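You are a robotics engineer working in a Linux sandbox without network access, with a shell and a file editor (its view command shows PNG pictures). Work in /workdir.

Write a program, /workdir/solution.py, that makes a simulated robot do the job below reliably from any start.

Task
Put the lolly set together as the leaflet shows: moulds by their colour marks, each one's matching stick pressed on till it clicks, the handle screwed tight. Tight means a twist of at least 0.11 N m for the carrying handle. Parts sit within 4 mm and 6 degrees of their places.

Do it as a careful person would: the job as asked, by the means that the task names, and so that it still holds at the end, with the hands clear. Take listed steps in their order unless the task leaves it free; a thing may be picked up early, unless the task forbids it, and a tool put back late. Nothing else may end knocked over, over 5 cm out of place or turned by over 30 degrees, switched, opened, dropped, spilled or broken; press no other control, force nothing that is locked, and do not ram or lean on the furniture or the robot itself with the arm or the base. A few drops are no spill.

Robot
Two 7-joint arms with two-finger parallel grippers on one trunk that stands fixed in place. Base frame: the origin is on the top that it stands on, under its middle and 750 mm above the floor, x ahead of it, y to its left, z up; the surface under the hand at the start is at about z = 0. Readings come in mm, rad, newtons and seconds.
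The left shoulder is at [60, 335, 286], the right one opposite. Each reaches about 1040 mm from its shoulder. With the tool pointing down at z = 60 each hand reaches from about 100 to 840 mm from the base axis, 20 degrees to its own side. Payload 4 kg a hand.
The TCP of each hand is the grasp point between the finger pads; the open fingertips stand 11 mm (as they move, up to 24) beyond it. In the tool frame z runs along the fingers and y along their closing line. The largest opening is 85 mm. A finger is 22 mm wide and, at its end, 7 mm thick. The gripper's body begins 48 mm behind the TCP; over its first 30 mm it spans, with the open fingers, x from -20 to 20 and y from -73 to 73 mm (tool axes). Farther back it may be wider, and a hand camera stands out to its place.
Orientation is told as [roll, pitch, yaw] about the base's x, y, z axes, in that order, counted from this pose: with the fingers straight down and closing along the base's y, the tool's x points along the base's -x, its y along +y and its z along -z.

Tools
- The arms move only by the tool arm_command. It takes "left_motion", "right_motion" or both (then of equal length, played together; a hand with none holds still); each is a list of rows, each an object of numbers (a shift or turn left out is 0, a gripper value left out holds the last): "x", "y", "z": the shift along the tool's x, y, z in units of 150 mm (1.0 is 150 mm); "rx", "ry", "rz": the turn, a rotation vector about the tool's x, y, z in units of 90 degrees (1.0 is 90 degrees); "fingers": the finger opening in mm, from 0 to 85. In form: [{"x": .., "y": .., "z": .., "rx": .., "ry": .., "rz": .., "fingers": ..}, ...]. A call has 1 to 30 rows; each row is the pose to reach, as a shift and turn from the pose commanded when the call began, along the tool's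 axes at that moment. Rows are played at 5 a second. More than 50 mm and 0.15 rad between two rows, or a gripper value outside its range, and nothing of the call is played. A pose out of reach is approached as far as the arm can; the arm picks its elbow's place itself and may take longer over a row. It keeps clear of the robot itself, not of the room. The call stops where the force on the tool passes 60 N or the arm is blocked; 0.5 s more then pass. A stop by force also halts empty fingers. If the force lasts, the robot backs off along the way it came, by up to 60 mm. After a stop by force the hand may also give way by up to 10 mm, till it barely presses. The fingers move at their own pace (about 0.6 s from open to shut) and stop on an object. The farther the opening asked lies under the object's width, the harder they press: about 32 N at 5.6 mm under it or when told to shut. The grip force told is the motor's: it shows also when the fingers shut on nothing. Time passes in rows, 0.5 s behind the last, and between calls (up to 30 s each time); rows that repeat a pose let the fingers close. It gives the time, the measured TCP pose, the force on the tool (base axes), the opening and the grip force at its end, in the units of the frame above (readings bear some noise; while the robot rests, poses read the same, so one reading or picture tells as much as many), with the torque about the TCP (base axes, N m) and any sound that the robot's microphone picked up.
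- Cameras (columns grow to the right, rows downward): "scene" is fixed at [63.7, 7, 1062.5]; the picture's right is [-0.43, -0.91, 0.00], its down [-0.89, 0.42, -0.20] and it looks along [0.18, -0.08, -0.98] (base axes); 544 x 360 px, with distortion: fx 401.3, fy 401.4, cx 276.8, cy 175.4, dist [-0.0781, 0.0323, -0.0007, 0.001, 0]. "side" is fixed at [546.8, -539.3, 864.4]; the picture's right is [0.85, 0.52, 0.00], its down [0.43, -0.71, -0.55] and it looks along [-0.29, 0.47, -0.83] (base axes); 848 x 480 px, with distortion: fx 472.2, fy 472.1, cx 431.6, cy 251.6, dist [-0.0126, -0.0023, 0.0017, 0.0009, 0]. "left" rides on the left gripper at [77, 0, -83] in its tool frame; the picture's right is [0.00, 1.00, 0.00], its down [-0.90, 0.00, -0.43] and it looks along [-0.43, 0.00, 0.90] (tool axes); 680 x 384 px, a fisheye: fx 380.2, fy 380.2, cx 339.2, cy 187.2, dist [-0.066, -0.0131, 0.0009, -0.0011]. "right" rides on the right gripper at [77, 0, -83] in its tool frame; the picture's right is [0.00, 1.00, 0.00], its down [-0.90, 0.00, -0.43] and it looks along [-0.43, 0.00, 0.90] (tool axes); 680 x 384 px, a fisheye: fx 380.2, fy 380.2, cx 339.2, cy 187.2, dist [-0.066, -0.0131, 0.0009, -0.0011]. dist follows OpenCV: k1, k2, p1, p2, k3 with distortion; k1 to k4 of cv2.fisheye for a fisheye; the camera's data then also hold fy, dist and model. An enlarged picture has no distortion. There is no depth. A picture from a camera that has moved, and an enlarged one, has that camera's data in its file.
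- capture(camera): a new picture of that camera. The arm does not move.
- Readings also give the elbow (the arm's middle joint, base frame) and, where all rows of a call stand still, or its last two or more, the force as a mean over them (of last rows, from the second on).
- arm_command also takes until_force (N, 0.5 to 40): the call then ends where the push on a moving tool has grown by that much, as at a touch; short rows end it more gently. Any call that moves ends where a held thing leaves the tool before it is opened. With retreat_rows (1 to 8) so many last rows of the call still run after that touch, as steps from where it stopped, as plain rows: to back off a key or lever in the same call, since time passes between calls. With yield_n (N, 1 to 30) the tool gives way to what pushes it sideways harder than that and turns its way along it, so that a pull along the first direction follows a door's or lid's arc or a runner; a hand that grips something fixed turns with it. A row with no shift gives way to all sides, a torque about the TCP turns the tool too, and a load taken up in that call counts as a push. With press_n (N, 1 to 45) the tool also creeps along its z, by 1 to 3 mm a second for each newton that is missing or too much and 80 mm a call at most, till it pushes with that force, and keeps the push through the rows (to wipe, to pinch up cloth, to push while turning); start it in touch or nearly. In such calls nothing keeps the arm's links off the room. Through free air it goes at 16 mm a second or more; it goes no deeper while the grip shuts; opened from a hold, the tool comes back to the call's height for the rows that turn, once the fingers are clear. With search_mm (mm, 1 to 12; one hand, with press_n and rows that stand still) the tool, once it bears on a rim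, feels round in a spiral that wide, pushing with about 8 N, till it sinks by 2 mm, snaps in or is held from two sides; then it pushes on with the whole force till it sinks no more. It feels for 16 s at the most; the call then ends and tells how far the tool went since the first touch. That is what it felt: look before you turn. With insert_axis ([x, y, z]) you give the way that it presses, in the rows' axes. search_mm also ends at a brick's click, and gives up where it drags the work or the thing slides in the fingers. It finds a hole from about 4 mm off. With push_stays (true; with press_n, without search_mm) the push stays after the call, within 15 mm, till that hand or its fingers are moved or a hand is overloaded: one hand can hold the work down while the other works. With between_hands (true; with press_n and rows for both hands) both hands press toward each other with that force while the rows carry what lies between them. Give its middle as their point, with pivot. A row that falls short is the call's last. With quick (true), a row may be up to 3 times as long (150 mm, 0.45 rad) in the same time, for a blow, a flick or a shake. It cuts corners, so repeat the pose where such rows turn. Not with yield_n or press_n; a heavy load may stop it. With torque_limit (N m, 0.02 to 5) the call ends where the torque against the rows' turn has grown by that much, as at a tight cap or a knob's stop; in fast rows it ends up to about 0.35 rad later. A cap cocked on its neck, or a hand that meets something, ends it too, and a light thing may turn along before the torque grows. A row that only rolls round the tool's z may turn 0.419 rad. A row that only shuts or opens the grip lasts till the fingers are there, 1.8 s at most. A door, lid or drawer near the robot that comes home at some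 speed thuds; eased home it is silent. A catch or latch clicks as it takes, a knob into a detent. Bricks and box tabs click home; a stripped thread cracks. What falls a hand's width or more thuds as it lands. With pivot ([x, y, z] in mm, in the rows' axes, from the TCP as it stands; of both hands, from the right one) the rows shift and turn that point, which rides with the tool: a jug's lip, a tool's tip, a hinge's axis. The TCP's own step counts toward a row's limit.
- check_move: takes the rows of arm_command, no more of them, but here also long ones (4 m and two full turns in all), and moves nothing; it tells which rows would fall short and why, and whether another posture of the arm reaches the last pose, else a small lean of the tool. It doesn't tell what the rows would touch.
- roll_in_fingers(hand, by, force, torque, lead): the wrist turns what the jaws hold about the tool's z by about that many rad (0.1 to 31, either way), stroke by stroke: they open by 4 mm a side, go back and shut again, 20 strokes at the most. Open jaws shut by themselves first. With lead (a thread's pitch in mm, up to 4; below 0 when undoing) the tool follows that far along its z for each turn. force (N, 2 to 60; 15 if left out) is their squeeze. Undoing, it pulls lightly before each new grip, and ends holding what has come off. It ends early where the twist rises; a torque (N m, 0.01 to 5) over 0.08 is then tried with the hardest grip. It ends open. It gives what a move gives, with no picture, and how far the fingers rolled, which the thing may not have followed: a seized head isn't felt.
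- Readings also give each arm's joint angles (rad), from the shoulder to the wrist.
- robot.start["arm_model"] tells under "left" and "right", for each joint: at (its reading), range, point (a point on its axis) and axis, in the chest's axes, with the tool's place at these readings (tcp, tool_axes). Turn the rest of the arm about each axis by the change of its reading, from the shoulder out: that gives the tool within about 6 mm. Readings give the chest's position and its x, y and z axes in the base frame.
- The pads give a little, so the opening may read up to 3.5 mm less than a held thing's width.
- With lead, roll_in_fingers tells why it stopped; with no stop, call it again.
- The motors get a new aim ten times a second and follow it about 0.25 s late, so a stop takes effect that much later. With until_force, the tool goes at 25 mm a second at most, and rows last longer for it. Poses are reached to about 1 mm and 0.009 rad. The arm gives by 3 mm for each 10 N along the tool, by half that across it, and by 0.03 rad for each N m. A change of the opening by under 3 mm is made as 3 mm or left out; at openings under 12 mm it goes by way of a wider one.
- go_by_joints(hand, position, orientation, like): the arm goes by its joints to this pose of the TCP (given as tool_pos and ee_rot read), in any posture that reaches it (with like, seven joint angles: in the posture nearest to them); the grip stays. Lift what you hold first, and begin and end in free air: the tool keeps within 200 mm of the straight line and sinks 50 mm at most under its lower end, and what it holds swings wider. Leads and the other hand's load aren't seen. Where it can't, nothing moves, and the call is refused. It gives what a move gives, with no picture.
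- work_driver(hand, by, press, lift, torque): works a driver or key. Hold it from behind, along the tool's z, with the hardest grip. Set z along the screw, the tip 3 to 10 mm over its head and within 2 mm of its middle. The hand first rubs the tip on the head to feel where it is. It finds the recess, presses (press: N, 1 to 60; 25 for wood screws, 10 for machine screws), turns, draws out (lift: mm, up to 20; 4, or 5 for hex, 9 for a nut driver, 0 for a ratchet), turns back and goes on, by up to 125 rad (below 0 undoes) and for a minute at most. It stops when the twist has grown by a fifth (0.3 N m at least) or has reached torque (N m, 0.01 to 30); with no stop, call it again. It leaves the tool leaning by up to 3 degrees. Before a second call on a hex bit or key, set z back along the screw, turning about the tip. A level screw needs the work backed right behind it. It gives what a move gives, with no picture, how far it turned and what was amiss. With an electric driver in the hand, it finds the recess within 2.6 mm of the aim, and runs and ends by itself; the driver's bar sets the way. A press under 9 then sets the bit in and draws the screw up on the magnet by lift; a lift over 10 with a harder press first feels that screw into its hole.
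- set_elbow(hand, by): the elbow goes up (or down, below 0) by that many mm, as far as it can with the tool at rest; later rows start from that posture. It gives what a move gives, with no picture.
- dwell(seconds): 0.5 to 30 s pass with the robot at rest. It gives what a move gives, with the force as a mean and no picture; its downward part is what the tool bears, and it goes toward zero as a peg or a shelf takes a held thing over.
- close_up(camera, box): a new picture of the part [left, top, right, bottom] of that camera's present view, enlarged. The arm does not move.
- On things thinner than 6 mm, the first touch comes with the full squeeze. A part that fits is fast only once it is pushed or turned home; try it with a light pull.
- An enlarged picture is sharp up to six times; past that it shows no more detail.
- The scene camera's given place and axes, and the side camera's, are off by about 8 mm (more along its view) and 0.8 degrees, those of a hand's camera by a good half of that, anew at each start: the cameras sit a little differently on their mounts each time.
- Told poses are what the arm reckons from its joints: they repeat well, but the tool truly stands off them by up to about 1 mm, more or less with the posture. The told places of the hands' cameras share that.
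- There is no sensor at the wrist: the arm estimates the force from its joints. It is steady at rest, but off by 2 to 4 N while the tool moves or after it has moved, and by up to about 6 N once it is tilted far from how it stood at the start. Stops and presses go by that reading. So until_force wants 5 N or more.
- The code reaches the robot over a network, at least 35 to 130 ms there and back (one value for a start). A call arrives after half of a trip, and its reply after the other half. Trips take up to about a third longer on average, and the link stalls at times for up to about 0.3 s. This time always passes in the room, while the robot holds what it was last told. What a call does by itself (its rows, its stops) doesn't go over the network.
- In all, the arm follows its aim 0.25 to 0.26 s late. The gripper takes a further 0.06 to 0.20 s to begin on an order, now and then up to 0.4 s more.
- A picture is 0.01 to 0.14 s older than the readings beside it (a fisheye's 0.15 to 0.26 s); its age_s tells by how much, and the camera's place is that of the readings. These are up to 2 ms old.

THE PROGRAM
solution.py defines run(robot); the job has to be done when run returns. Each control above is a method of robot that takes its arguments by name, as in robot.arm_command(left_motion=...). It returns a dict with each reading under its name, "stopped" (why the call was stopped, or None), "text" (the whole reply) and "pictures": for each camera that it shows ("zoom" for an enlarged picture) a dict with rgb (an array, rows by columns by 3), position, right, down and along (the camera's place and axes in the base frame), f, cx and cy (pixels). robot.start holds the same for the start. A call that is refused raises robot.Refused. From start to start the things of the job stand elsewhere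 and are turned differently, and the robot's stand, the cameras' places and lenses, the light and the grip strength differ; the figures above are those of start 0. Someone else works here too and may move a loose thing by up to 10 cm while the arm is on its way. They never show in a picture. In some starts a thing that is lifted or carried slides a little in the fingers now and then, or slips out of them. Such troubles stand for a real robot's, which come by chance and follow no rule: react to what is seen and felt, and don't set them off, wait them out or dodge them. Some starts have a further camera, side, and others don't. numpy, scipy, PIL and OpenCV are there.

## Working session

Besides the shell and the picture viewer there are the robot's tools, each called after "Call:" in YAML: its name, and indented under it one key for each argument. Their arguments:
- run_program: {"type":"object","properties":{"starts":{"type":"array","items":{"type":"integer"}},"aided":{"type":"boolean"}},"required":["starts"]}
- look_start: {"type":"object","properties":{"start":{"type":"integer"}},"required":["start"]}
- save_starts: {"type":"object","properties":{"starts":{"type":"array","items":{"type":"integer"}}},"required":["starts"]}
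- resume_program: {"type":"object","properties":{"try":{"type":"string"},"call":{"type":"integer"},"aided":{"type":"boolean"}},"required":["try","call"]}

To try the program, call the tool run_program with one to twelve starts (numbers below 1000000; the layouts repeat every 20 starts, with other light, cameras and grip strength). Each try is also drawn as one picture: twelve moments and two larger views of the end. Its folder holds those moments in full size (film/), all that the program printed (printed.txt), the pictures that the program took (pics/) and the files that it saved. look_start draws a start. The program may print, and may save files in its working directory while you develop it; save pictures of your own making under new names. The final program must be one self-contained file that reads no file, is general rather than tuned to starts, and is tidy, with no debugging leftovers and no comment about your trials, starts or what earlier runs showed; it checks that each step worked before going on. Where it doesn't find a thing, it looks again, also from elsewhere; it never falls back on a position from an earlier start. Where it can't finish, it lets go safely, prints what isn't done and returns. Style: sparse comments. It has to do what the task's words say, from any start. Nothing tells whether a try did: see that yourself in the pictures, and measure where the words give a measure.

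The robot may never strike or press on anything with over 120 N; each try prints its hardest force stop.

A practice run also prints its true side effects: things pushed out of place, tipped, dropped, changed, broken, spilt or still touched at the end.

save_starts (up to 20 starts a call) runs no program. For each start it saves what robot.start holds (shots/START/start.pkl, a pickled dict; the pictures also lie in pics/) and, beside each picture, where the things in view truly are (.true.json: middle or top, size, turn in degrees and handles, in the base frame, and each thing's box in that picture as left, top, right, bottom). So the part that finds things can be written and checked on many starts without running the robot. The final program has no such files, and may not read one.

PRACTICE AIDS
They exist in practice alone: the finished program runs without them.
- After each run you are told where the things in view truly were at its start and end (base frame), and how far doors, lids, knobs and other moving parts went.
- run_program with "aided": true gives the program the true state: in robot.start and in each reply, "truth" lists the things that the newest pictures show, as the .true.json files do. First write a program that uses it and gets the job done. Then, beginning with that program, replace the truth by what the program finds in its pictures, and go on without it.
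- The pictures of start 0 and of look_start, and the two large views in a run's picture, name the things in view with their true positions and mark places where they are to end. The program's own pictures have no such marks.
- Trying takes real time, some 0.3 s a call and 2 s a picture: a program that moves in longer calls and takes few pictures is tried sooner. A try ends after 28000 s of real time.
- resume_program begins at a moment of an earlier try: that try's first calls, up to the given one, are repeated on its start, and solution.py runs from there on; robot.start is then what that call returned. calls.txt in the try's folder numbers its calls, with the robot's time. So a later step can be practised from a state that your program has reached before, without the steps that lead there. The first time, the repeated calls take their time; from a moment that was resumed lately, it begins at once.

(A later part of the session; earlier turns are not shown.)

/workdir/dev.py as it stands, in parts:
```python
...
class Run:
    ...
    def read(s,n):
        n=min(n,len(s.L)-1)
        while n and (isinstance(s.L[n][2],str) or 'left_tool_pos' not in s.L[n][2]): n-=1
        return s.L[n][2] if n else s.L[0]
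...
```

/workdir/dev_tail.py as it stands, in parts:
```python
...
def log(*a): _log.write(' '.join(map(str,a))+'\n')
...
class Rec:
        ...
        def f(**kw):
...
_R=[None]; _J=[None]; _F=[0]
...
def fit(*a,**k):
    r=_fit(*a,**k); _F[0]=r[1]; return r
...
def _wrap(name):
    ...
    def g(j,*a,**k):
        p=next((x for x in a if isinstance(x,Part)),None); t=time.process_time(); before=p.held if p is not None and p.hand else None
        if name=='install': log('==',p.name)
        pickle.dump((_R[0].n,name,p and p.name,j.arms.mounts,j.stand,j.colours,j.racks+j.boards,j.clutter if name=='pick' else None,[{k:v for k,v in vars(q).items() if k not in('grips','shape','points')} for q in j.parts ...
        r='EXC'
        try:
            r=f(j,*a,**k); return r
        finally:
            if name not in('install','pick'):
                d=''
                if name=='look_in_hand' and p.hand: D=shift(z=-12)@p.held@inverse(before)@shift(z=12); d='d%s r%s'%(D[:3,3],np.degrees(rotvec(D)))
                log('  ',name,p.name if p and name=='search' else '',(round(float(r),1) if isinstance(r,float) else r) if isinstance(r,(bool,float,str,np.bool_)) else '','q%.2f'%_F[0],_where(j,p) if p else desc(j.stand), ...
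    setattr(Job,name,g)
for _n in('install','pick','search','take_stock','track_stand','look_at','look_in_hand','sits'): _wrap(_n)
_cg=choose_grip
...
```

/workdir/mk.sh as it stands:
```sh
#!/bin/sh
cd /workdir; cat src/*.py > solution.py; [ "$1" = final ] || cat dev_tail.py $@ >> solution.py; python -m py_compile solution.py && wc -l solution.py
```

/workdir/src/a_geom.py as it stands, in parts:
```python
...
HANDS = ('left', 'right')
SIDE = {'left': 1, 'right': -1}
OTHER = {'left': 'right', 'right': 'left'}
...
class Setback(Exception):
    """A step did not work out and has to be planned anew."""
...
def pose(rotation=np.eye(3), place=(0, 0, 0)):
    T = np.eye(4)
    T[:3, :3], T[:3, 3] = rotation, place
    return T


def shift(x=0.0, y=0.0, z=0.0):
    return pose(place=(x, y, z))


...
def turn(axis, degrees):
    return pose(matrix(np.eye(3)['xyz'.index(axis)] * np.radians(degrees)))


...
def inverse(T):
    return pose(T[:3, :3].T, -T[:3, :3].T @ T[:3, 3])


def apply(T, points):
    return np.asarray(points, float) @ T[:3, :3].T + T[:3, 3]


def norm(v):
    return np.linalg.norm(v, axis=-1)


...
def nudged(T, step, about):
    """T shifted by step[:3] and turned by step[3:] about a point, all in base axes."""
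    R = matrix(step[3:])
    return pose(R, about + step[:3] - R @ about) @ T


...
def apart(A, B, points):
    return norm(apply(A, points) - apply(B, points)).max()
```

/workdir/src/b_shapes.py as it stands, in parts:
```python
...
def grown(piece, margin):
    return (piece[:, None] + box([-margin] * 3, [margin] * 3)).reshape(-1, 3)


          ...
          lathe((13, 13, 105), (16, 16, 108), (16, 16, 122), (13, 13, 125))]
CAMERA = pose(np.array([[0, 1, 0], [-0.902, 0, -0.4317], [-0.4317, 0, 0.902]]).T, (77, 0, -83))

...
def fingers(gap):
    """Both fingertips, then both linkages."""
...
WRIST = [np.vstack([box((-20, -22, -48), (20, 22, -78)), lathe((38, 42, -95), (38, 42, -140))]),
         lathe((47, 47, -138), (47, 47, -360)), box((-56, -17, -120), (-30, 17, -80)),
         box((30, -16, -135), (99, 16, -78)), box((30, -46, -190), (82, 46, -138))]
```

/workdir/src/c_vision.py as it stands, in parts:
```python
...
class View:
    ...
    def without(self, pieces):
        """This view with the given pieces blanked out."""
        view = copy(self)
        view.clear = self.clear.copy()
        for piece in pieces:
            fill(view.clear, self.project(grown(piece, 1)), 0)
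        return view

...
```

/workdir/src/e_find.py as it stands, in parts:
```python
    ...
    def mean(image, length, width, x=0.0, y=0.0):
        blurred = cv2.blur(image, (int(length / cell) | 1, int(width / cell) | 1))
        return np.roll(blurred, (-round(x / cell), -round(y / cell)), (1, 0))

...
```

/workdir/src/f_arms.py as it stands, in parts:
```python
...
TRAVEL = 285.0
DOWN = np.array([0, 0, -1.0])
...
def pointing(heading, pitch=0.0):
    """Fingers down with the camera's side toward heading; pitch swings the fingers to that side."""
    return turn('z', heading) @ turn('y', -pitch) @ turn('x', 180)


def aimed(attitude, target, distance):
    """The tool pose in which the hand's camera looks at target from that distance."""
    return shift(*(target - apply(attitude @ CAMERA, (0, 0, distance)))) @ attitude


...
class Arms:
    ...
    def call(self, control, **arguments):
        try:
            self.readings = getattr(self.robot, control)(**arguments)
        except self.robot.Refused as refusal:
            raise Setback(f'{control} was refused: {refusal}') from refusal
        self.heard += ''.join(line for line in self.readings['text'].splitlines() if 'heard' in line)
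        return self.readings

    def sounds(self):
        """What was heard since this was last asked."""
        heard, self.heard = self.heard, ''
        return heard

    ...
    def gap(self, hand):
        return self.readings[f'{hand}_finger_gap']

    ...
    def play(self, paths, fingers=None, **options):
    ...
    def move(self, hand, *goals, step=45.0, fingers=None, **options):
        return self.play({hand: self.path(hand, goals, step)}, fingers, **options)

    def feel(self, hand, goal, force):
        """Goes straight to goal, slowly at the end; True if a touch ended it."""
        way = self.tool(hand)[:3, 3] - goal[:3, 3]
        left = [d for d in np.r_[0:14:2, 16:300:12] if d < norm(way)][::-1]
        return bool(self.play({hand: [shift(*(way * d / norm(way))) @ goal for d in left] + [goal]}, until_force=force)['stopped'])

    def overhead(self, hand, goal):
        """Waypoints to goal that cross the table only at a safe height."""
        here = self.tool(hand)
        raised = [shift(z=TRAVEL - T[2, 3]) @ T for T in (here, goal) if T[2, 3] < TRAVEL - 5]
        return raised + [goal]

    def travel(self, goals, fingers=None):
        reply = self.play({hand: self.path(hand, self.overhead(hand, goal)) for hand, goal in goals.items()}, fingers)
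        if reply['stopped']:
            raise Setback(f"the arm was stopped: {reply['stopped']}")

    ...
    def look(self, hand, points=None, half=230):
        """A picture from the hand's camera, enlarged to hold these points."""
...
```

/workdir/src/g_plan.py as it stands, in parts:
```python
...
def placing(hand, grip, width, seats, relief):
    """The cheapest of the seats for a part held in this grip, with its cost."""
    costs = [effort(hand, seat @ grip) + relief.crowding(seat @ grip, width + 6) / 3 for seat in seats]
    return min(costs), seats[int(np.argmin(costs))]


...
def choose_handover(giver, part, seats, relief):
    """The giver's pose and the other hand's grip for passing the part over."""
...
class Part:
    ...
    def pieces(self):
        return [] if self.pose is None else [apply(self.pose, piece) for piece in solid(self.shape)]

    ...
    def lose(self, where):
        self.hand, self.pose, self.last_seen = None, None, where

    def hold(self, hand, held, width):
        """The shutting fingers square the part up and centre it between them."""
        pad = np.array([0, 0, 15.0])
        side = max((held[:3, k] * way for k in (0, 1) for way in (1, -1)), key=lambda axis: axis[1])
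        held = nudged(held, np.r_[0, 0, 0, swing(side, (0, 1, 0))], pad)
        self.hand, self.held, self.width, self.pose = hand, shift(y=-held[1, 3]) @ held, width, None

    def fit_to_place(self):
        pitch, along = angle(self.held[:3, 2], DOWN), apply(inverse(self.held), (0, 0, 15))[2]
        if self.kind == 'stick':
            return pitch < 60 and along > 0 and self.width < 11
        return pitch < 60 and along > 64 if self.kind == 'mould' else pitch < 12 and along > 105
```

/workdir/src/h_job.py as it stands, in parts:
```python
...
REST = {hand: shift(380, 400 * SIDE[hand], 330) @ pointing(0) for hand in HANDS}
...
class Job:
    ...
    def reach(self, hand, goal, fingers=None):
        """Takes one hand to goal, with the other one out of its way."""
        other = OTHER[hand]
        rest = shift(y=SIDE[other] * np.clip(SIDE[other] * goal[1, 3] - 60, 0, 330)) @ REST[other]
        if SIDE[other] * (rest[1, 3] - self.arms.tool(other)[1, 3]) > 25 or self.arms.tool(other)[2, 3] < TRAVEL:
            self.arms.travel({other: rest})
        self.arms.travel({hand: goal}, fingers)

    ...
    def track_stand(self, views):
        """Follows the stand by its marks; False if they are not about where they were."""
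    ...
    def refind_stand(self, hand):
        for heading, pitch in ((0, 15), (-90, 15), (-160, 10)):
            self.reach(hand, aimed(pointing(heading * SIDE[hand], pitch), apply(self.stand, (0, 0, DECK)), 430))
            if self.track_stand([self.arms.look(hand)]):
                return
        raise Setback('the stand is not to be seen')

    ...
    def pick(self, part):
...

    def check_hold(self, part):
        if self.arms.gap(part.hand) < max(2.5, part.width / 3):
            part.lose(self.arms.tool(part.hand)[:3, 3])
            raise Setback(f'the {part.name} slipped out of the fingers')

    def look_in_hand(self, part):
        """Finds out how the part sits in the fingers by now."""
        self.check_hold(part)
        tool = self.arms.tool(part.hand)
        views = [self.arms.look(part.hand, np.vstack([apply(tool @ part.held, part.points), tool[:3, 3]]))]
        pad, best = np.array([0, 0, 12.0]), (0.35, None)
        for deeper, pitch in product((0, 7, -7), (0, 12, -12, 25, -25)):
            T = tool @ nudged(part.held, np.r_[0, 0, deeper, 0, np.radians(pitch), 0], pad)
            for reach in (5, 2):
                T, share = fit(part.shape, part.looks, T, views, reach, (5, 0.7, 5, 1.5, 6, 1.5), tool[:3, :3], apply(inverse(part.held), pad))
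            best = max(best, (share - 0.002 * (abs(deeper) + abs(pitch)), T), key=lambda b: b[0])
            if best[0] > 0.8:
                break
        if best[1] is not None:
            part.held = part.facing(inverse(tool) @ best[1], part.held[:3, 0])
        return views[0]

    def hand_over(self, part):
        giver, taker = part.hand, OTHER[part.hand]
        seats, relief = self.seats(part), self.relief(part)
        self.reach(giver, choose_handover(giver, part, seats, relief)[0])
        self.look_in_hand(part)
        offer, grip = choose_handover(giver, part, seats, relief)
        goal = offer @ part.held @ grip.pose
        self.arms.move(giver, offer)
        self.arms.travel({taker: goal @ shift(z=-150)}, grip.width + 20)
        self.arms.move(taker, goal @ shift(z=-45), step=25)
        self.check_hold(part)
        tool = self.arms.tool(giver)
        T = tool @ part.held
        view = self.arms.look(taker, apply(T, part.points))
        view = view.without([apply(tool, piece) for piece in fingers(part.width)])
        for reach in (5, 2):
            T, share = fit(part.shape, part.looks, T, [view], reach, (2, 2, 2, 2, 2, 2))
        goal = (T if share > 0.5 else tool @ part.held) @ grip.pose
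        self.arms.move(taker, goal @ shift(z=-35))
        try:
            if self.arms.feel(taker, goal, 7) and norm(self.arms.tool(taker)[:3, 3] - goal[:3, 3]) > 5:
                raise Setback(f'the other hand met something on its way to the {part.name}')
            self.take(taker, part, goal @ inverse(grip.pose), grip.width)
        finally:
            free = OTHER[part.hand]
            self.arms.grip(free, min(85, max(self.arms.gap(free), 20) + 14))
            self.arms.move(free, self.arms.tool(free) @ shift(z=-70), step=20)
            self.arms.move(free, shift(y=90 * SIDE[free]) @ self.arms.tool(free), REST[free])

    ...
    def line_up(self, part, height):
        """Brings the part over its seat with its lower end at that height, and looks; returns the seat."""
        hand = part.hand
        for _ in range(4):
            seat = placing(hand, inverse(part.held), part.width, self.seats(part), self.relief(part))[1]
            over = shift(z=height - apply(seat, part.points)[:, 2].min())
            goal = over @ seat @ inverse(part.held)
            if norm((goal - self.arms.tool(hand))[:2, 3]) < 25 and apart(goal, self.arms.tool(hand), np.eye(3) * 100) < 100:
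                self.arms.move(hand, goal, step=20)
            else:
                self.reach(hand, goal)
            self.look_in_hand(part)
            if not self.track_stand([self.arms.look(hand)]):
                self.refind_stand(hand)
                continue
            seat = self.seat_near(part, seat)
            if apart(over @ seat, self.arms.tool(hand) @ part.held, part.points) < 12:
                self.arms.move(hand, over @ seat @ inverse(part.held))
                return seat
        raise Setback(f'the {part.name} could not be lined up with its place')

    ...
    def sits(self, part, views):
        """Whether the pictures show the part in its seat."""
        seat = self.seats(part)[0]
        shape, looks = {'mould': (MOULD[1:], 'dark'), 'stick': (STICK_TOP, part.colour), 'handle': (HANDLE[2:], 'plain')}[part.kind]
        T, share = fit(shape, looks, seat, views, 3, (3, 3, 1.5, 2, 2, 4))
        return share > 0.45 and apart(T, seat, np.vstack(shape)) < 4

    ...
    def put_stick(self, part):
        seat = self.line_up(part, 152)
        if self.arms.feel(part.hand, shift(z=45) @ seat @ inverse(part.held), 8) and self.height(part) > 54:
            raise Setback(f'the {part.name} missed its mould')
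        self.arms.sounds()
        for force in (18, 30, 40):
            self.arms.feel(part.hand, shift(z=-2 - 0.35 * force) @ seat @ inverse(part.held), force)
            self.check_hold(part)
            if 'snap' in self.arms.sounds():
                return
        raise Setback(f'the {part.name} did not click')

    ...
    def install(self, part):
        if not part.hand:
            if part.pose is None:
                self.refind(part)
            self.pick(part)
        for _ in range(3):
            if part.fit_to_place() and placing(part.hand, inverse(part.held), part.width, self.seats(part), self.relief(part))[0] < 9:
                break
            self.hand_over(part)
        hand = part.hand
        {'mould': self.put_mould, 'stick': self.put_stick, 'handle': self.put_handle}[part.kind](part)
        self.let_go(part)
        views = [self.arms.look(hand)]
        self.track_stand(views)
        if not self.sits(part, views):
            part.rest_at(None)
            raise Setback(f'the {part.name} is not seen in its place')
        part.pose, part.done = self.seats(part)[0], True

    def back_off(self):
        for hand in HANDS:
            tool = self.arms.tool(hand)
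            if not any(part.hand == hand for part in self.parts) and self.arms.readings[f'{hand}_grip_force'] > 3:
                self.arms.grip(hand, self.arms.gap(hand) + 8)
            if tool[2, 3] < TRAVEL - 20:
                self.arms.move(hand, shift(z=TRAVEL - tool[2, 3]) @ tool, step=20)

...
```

View /workdir/pics/m.png

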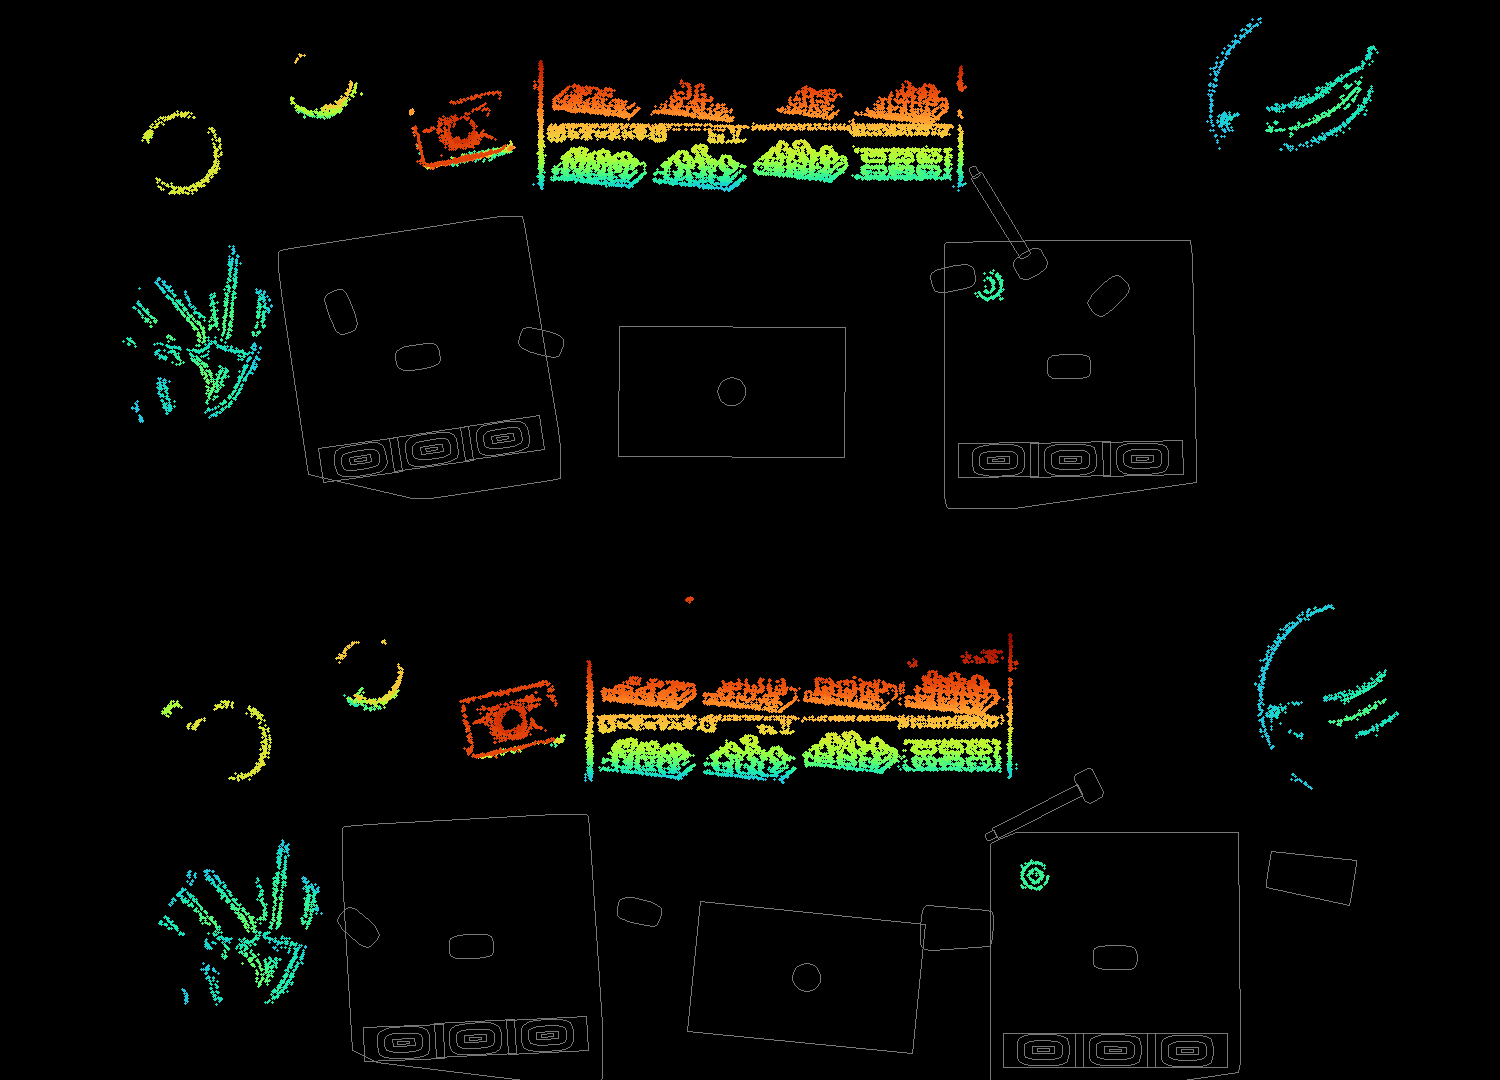

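```bash
cd /workdir; python - <<'E'
p='/workdir/src/h_job.py'; s=open(p).read()
a=s.index("    def check_hold("); b=s.index("    def hand_over(")
s=s[:a]+'''    def check_hold(self, part):
        if self.arms.gap(part.hand) < max(2.5, part.width / 3):
            raise Setback(f'the {part.name} slipped out of the fingers')

    def fit_in_hand(self, part, T, views, reach, trust):
        axes = self.arms.tool(part.hand)[:3, :3]
        return fit(part.shape, part.looks, T, views, reach, trust, axes, apply(inverse(part.held), PAD))

    def view_in_hand(self, hand, part, margin):
        view = self.arms.look(hand, grown(apply(self.arms.tool(part.hand) @ part.held, part.points), margin))
        return view.without([piece for other in self.parts if other.colour == part.colour for piece in other.pieces()])

    def look_in_hand(self, part):
        """Whether the hand's own camera shows the part sitting in the fingers as reckoned."""
        self.check_hold(part)
        tool = self.arms.tool(part.hand)
        T, share = self.fit_in_hand(part, tool @ part.held, [self.view_in_hand(part.hand, part, 0)], 3, (1, 1, 1, 1, 1, 1))
        if share < 0.78 or apart(T, tool @ part.held, part.points) > (2 if part.kind == 'stick' else 3):
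            return False
        part.held = inverse(tool) @ T
        return True

    def show(self, part):
        """Holds the part up to the other hand's camera to measure how it sits in the fingers."""
        hand, other = part.hand, OTHER[part.hand]
        self.reach(hand, shift(340, 70 * SIDE[hand], TRAVEL) @ pointing(0))
        tool = self.arms.tool(hand)
        self.arms.travel({other: aimed(pointing(90 * SIDE[other], -45), apply(tool @ part.held, part.points).mean(0), 320)}, 85)
        self.check_hold(part)
        side = self.view_in_hand(other, part, 15).without([apply(tool, grown(piece, 2)) for piece in fingers(part.width) + WRIST])
        own, found = self.view_in_hand(hand, part, 8), []
        for (x, z), pitch in product(((0, 0), (0, 9), (0, -9), (9, 0), (-9, 0)), (0, 12, -12, 26, -26, 45, -45)):
            T = tool @ nudged(part.held, np.r_[x, 0, z, 0, np.radians(pitch), 0], PAD)
            found.append(self.fit_in_hand(part, T, [side], 7, (15, 0.1, 15, 0.1, 20, 0.1)))
            if found[-1][1] > 0.85:
                break
        T, share = self.fit_in_hand(part, max(found, key=lambda f: f[1])[0], [side, own], 3, (3, 1.5, 3, 2, 3, 2))
        if share > 0.5:
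            part.held = inverse(tool) @ T
        self.arms.travel({other: REST[other]})

'''+s[b:]
s=s.replace('''        self.reach(giver, choose_handover(giver, part, seats, relief)[0])
        self.look_in_hand(part)
        offer, grip = choose_handover(giver, part, seats, relief)
        goal = offer @ part.held @ grip.pose
        self.arms.move(giver, offer)
''','''        self.show(part)
        offer, grip = choose_handover(giver, part, seats, relief)
        goal = offer @ part.held @ grip.pose
        self.arms.travel({giver: offer})
''')
s=s.replace('''            self.look_in_hand(part)
            if not self.track_stand([self.arms.look(hand)]):
                self.refind_stand(hand)
                continue
''','''            if not self.look_in_hand(part) and not shown:
                self.show(part)
                shown = True
                continue
            if not self.track_stand([self.arms.look(hand)]):
                self.refind_stand(hand)
                continue
''')
s=s.replace('''        hand = part.hand
        for _ in range(4):
            seat = placing(''','''        hand, shown = part.hand, False
        for _ in range(5):
            seat = placing(''')
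s=s.replace('''            self.pick(part)
        for _ in range(3):
''','''            self.pick(part)
        else:
            self.show(part)
        for _ in range(3):
''')
s=s.replace('''        T, share = fit(shape, looks, seat, views, 3, (3, 3, 1.5, 2, 2, 4))''','''        T, share = fit(shape, looks, seat, views, 3, (1.5, 1.5, 0.5, 0.5, 0.5, 2))''')
s=s.replace('''    def back_off(self):
        for hand in HANDS:
''','''    def back_off(self):
        for part in self.parts:
            if part.hand and self.arms.gap(part.hand) < max(2.5, part.width / 3):
                part.lose(self.arms.tool(part.hand)[:3, 3])
        for hand in HANDS:
''')
a=s.index("        for force in (18, 30, 40):"); b=s.index("        raise Setback(f'the {part.name} did not click')")
s=s[:a]+'''        self.arms.feel(part.hand, shift(z=-8) @ seat @ inverse(part.held), 16)
        for force in (20, 32):
            if 'snap' in self.arms.sounds():
                return
            self.arms.press(part.hand, force, search_mm=5)
        if 'snap' in self.arms.sounds():
            return
'''+s[b:]
open(p,'w').write(s)

p='/workdir/src/f_arms.py'; s=open(p).read()
s=s.replace('''if 'heard' in line)
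''','''if 'heard' in line)
        if 'left the tool' in (self.readings['stopped'] or ''):
            raise Setback('a part slipped out of the fingers')
''')
s=s.replace('''    def overhead(''','''    def press(self, hand, force, **options):
        tool = self.tool(hand)
        return self.play({hand: [tool] * 5}, press_n=force, insert_axis=(DOWN @ tool[:3, :3]).tolist(), **options)

    def overhead(''')
open(p,'w').write(s)
p='/workdir/src/b_shapes.py'; s=open(p).read()
s=s.replace("CAMERA = pose(","PAD = np.array([0, 0, 13.0])\nCAMERA = pose(")
open(p,'w').write(s)
p='/workdir/src/g_plan.py'; s=open(p).read()
s=s.replace("        pad = np.array([0, 0, 15.0])\n","").replace("(0, 1, 0))], pad)","(0, 1, 0))], PAD)").replace("inverse(self.held), (0, 0, 15))","inverse(self.held), PAD)")
open(p,'w').write(s)
s=open('dev_tail.py').read().replace("if name=='look_in_hand' and p.hand","if name in('look_in_hand','show') and p.hand").replace("'look_in_hand','sits')","'look_in_hand','show','sits')"); open('dev_tail.py','w').write(s)
E
cat > x_off.py <<'E'
_lu=Job.line_up
_offs={'yellow':shift(2),'orange':shift(-3),'red':shift(4.5),'purple':shift(0,2),'blue':shift(0,-3),'green':turn('y',5)}
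def _lu2(j,p,h):
    s=_lu(j,p,h)
    if p.kind=='stick' and p.colour in _offs:
        s=s@_offs.pop(p.colour); log('OFFSET'); j.arms.move(p.hand,shift(z=110)@s@inverse(p.held))
    return s
Job.line_up=_lu2
_pr=Arms.press
def _pr2(a,h,*x,**k):
    a.look(h); log('TRUTH',[(t['name'][::13],t['centre'],t['yaw'],t['tilt']) for t in _R[0].truth if 'lolly' in t['name'] and norm(t['centre'][:2]-a.tool(h)[:2,3])<25])
    r=_pr(a,h,*x,**k); return r
Arms.press=_pr2
E
./mk.sh x_off.py
```

```text
1409 solution.py
```

Call:
run_program:
  starts: [3,4,5]
  aided: true

```text
start 3: the program ran to its end; ended at 757 s after 314 calls; force stops 0; side effects: none; picture: runs/010_start3/film.png
truly, at the start (base frame, mm): lolly stand middle [288.0, 19.0, 35.0], turned -90.0 degrees; red lolly mould middle [313.0, -319.0, 53.0], turned -89.0 degrees; orange lolly mould middle [383.0, -358.0, 53.0], turned -46.0 degrees; yellow lolly mould middle [368.0, 410.0, 53.0], turned 21.0 degrees; green lolly mould middle [337.0, 210.0, 53.0], turned 75.0 degrees; blue lolly mould middle [400.0, -203.0, 53.0], turned -78.0 degrees; purple lolly mould middle [323.0, 333.0, 53.0], turned -81.0 degrees; red lolly stick middle [241.0, 248.0, 75.0], turned -81.0 degrees; orange lolly stick middle [231.0, 319.0, 75.0], turned -81.0 degrees; yellow lolly stick middle [220.0, -320.0, 75.0], turned -89.0 degrees; green lolly stick middle [221.0, -392.0, 75.0], turned -89.0 degrees; blue lolly stick middle [220.0, 390.0, 75.0], turned -81.0 degrees; purple lolly stick middle [219.0, -248.0, 75.0], turned -89.0 degrees; carrying handle middle [459.0, -253.0, 16.0], turned 32.0 degrees; lid middle [550.0, 290.0, 201.0], turned -78.0 degrees; lolly leaflet middle [580.0, 0.0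, 133.0], turned -90.0 degrees
truly, at the end (base frame, mm): lolly stand middle [288.0, 19.0, 35.0], turned -90.0 degrees; red lolly mould middle [320.0, 87.0, 51.0], turned 88.0 degrees; orange lolly mould middle [320.0, 18.0, 51.0], turned 90.0 degrees; yellow lolly mould middle [320.0, -49.0, 51.0], turned -90.0 degrees; green lolly mould middle [257.0, 88.0, 51.0], turned -90.0 degrees; blue lolly mould middle [256.0, 18.0, 51.0], turned 89.0 degrees; purple lolly mould middle [255.0, -49.0, 51.0], turned -90.0 degrees; red lolly stick middle [320.0, 87.0, 86.0], turned 90.0 degrees; orange lolly stick middle [320.0, 18.0, 86.0], turned 90.0 degrees; yellow lolly stick middle [320.0, -48.0, 86.0], turned -89.0 degrees; green lolly stick middle [257.0, 88.0, 87.0], turned 90.0 degrees; blue lolly stick middle [256.0, 18.0, 86.0], turned 90.0 degrees; purple lolly stick middle [255.0, -48.0, 86.0], turned -90.0 degrees; carrying handle middle [288.0, 19.0, 122.0], turned 154.0 degrees; lid middle [550.0, 290.0, 201.0], turned -78.0 degrees; almond drink carton middle [550.0, 290.0, 102.0], turned -78.0 degrees
a part slipped out of the fingers
The lolly set is put together.

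start 4: the program ran to its end; ended at 691 s after 286 calls; force stops 0; side effects: none; picture: runs/010_start4/film.png
truly, at the start (base frame, mm): lolly stand middle [287.0, -58.0, 35.0], turned -89.0 degrees; red lolly mould middle [307.0, -376.0, 53.0], turned -87.0 degrees; orange lolly mould middle [331.0, -443.0, 53.0], turned -96.0 degrees; yellow lolly mould middle [380.0, 410.0, 43.0], turned -11.0 degrees; green lolly mould middle [332.0, 151.0, 53.0], turned 45.0 degrees; blue lolly mould middle [343.0, -314.0, 53.0], turned 122.0 degrees; purple lolly mould middle [322.0, 250.0, 53.0], turned -92.0 degrees; red lolly stick middle [226.0, 182.0, 75.0], turned -92.0 degrees; orange lolly stick middle [229.0, 254.0, 75.0], turned -92.0 degrees; yellow lolly stick middle [214.0, -381.0, 75.0], turned -87.0 degrees; green lolly stick middle [218.0, -453.0, 75.0], turned -87.0 degrees; blue lolly stick middle [231.0, 326.0, 75.0], turned -92.0 degrees; purple lolly stick middle [210.0, -309.0, 75.0], turned -87.0 degrees; carrying handle middle [415.0, -157.0, 11.0], turned 61.0 degrees; lid middle [550.0, 240.0, 201.0], turned -78.0 degrees; almond drink carton middle [550.0, 240.0, 102.0], turned -78.0 degrees
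truly, at the end (base frame, mm): lolly stand middle [287.0, -58.0, 35.0], turned -89.0 degrees; red lolly mould middle [317.0, 10.0, 51.0], turned 91.0 degrees; orange lolly mould middle [319.0, -57.0, 51.0], turned 91.0 degrees; yellow lolly mould middle [322.0, -124.0, 51.0], turned -88.0 degrees; green lolly mould middle [253.0, 10.0, 51.0], turned 91.0 degrees; blue lolly mould middle [256.0, -59.0, 51.0], turned -89.0 degrees; purple lolly mould middle [257.0, -126.0, 51.0], turned -88.0 degrees; red lolly stick middle [317.0, 11.0, 86.0], turned -89.0 degrees; orange lolly stick middle [319.0, -56.0, 86.0], turned 91.0 degrees; yellow lolly stick middle [322.0, -125.0, 86.0], turned 92.0 degrees; green lolly stick middle [254.0, 10.0, 87.0], turned 92.0 degrees; blue lolly stick middle [256.0, -60.0, 86.0], turned 91.0 degrees; purple lolly stick middle [257.0, -127.0, 86.0], turned -88.0 degrees; carrying handle middle [287.0, -58.0, 122.0], turned -86.0 degrees; lid middle [550.0, 240.0, 201.0], turned -78.0 degrees; lid middle [600.0, 380.0, 109.0], turned -82.0 degrees
The lolly set is put together.

start 5: the program ran to its end; ended at 786 s after 347 calls; force stops 0; side effects: none; picture: runs/010_start5/film.png
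truly, at the start (base frame, mm): lolly stand middle [299.0, -9.0, 35.0], turned -97.0 degrees; red lolly mould middle [315.0, -324.0, 53.0], turned -87.0 degrees; orange lolly mould middle [345.0, -427.0, 53.0], turned 74.0 degrees; yellow lolly mould middle [294.0, 425.0, 53.0], turned -94.0 degrees; green lolly mould middle [335.0, 160.0, 43.0], turned -36.0 degrees; blue lolly mould middle [392.0, -299.0, 53.0], turned 41.0 degrees; purple lolly mould middle [313.0, 315.0, 53.0], turned -90.0 degrees; red lolly stick middle [220.0, 243.0, 75.0], turned -90.0 degrees; orange lolly stick middle [220.0, 315.0, 75.0], turned -90.0 degrees; yellow lolly stick middle [222.0, -329.0, 75.0], turned -87.0 degrees; green lolly stick middle [225.0, -401.0, 75.0], turned -87.0 degrees; blue lolly stick middle [220.0, 387.0, 75.0], turned -90.0 degrees; purple lolly stick middle [218.0, -257.0, 75.0], turned -87.0 degrees; carrying handle middle [425.0, -141.0, 15.0], turned 93.0 degrees; lid middle [550.0, 290.0, 201.0], turned -78.0 degrees; almond drink carton middle [550.0, 290.0, 102.0], turned -78.0 degrees
truly, at the end (base frame, mm): lolly stand middle [299.0, -9.0, 35.0], turned -97.0 degrees; red lolly mould middle [338.0, 54.0, 51.0], turned -97.0 degrees; orange lolly mould middle [331.0, -13.0, 51.0], turned 83.0 degrees; yellow lolly mould middle [322.0, -80.0, 51.0], turned 83.0 degrees; green lolly mould middle [275.0, 63.0, 51.0], turned -97.0 degrees; blue lolly mould middle [268.0, -5.0, 51.0], turned 83.0 degrees; purple lolly mould middle [260.0, -73.0, 51.0], turned 83.0 degrees; red lolly stick middle [62.0, 258.0, 18.0], turned 94.0 degrees; orange lolly stick middle [331.0, -12.0, 87.0], turned 83.0 degrees; yellow lolly stick middle [322.0, -80.0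, 86.0], turned 84.0 degrees; green lolly stick middle [275.0, 63.0, 87.0], turned 84.0 degrees; blue lolly stick middle [268.0, -5.0, 86.0], turned 82.0 degrees; purple lolly stick middle [218.0, -257.0, 75.0], turned -87.0 degrees; carrying handle middle [299.0, -9.0, 122.0], turned 58.0 degrees; lid middle [550.0, 290.0, 201.0], turned -78.0 degrees; almond drink carton middle [550.0, 290.0, 102.0], turned -78.0 degrees
a part slipped out of the fingers
a part slipped out of the fingers
a part slipped out of the fingers
arm_command was refused: row 1 steps farther than a row can; nothing moved
the red stick is no longer where it was
the arm was stopped: stopped in row 7 (left hand): the arm was blocked (arm near the robot's body); the commanded pose is now the measured one
the arm was stopped: stopped in row 1 (left hand): the arm was blocked (arm near the robot's body); the commanded pose is now the measured one
the arm was stopped: stopped in row 1 (left hand): the arm was blocked (arm near the robot's body); the commanded pose is now the measured one
the arm was stopped: stopped in row 1 (left hand): the arm was blocked (arm near the robot's body); the commanded pose is now the measured one
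the arm was stopped: stopped in row 1 (left hand): the arm was blocked (arm near the robot's body); the commanded pose is now the measured one
the arm was stopped: stopped in row 1 (left hand): the arm was blocked (arm near the robot's body); the commanded pose is now the measured one
Not done: red stick, purple stick
```

```bash
cd /workdir && ls && wc -l src/*.py && cat mk.sh
```

```text
__pycache__
ba.py
ba2.py
bak
base.py
cal0.pkl
cstat.py
dev.py
dev_tail.py
exp1.py
exp2.py
exp_head.py
geo.py
lg
mk.sh
mont.py
pics
pk2png.py
pv.py
runs
shots
solution.py
src
start0
t1.py
t10.py
t2.py
t3.py
t4.py
t5.py
t6.py
t7.py
t8.py
t9.py
truths.py
x_off.py
   95 src/a_geom.py
   69 src/b_shapes.py
  170 src/c_vision.py
   52 src/d_stand.py
  210 src/e_find.py
  155 src/f_arms.py
  198 src/g_plan.py
  379 src/h_job.py
 1328 total
#!/bin/sh
cd /workdir; cat src/*.py > solution.py; [ "$1" = final ] || cat dev_tail.py $@ >> solution.py; python -m py_compile solution.py && wc -l solution.py
```

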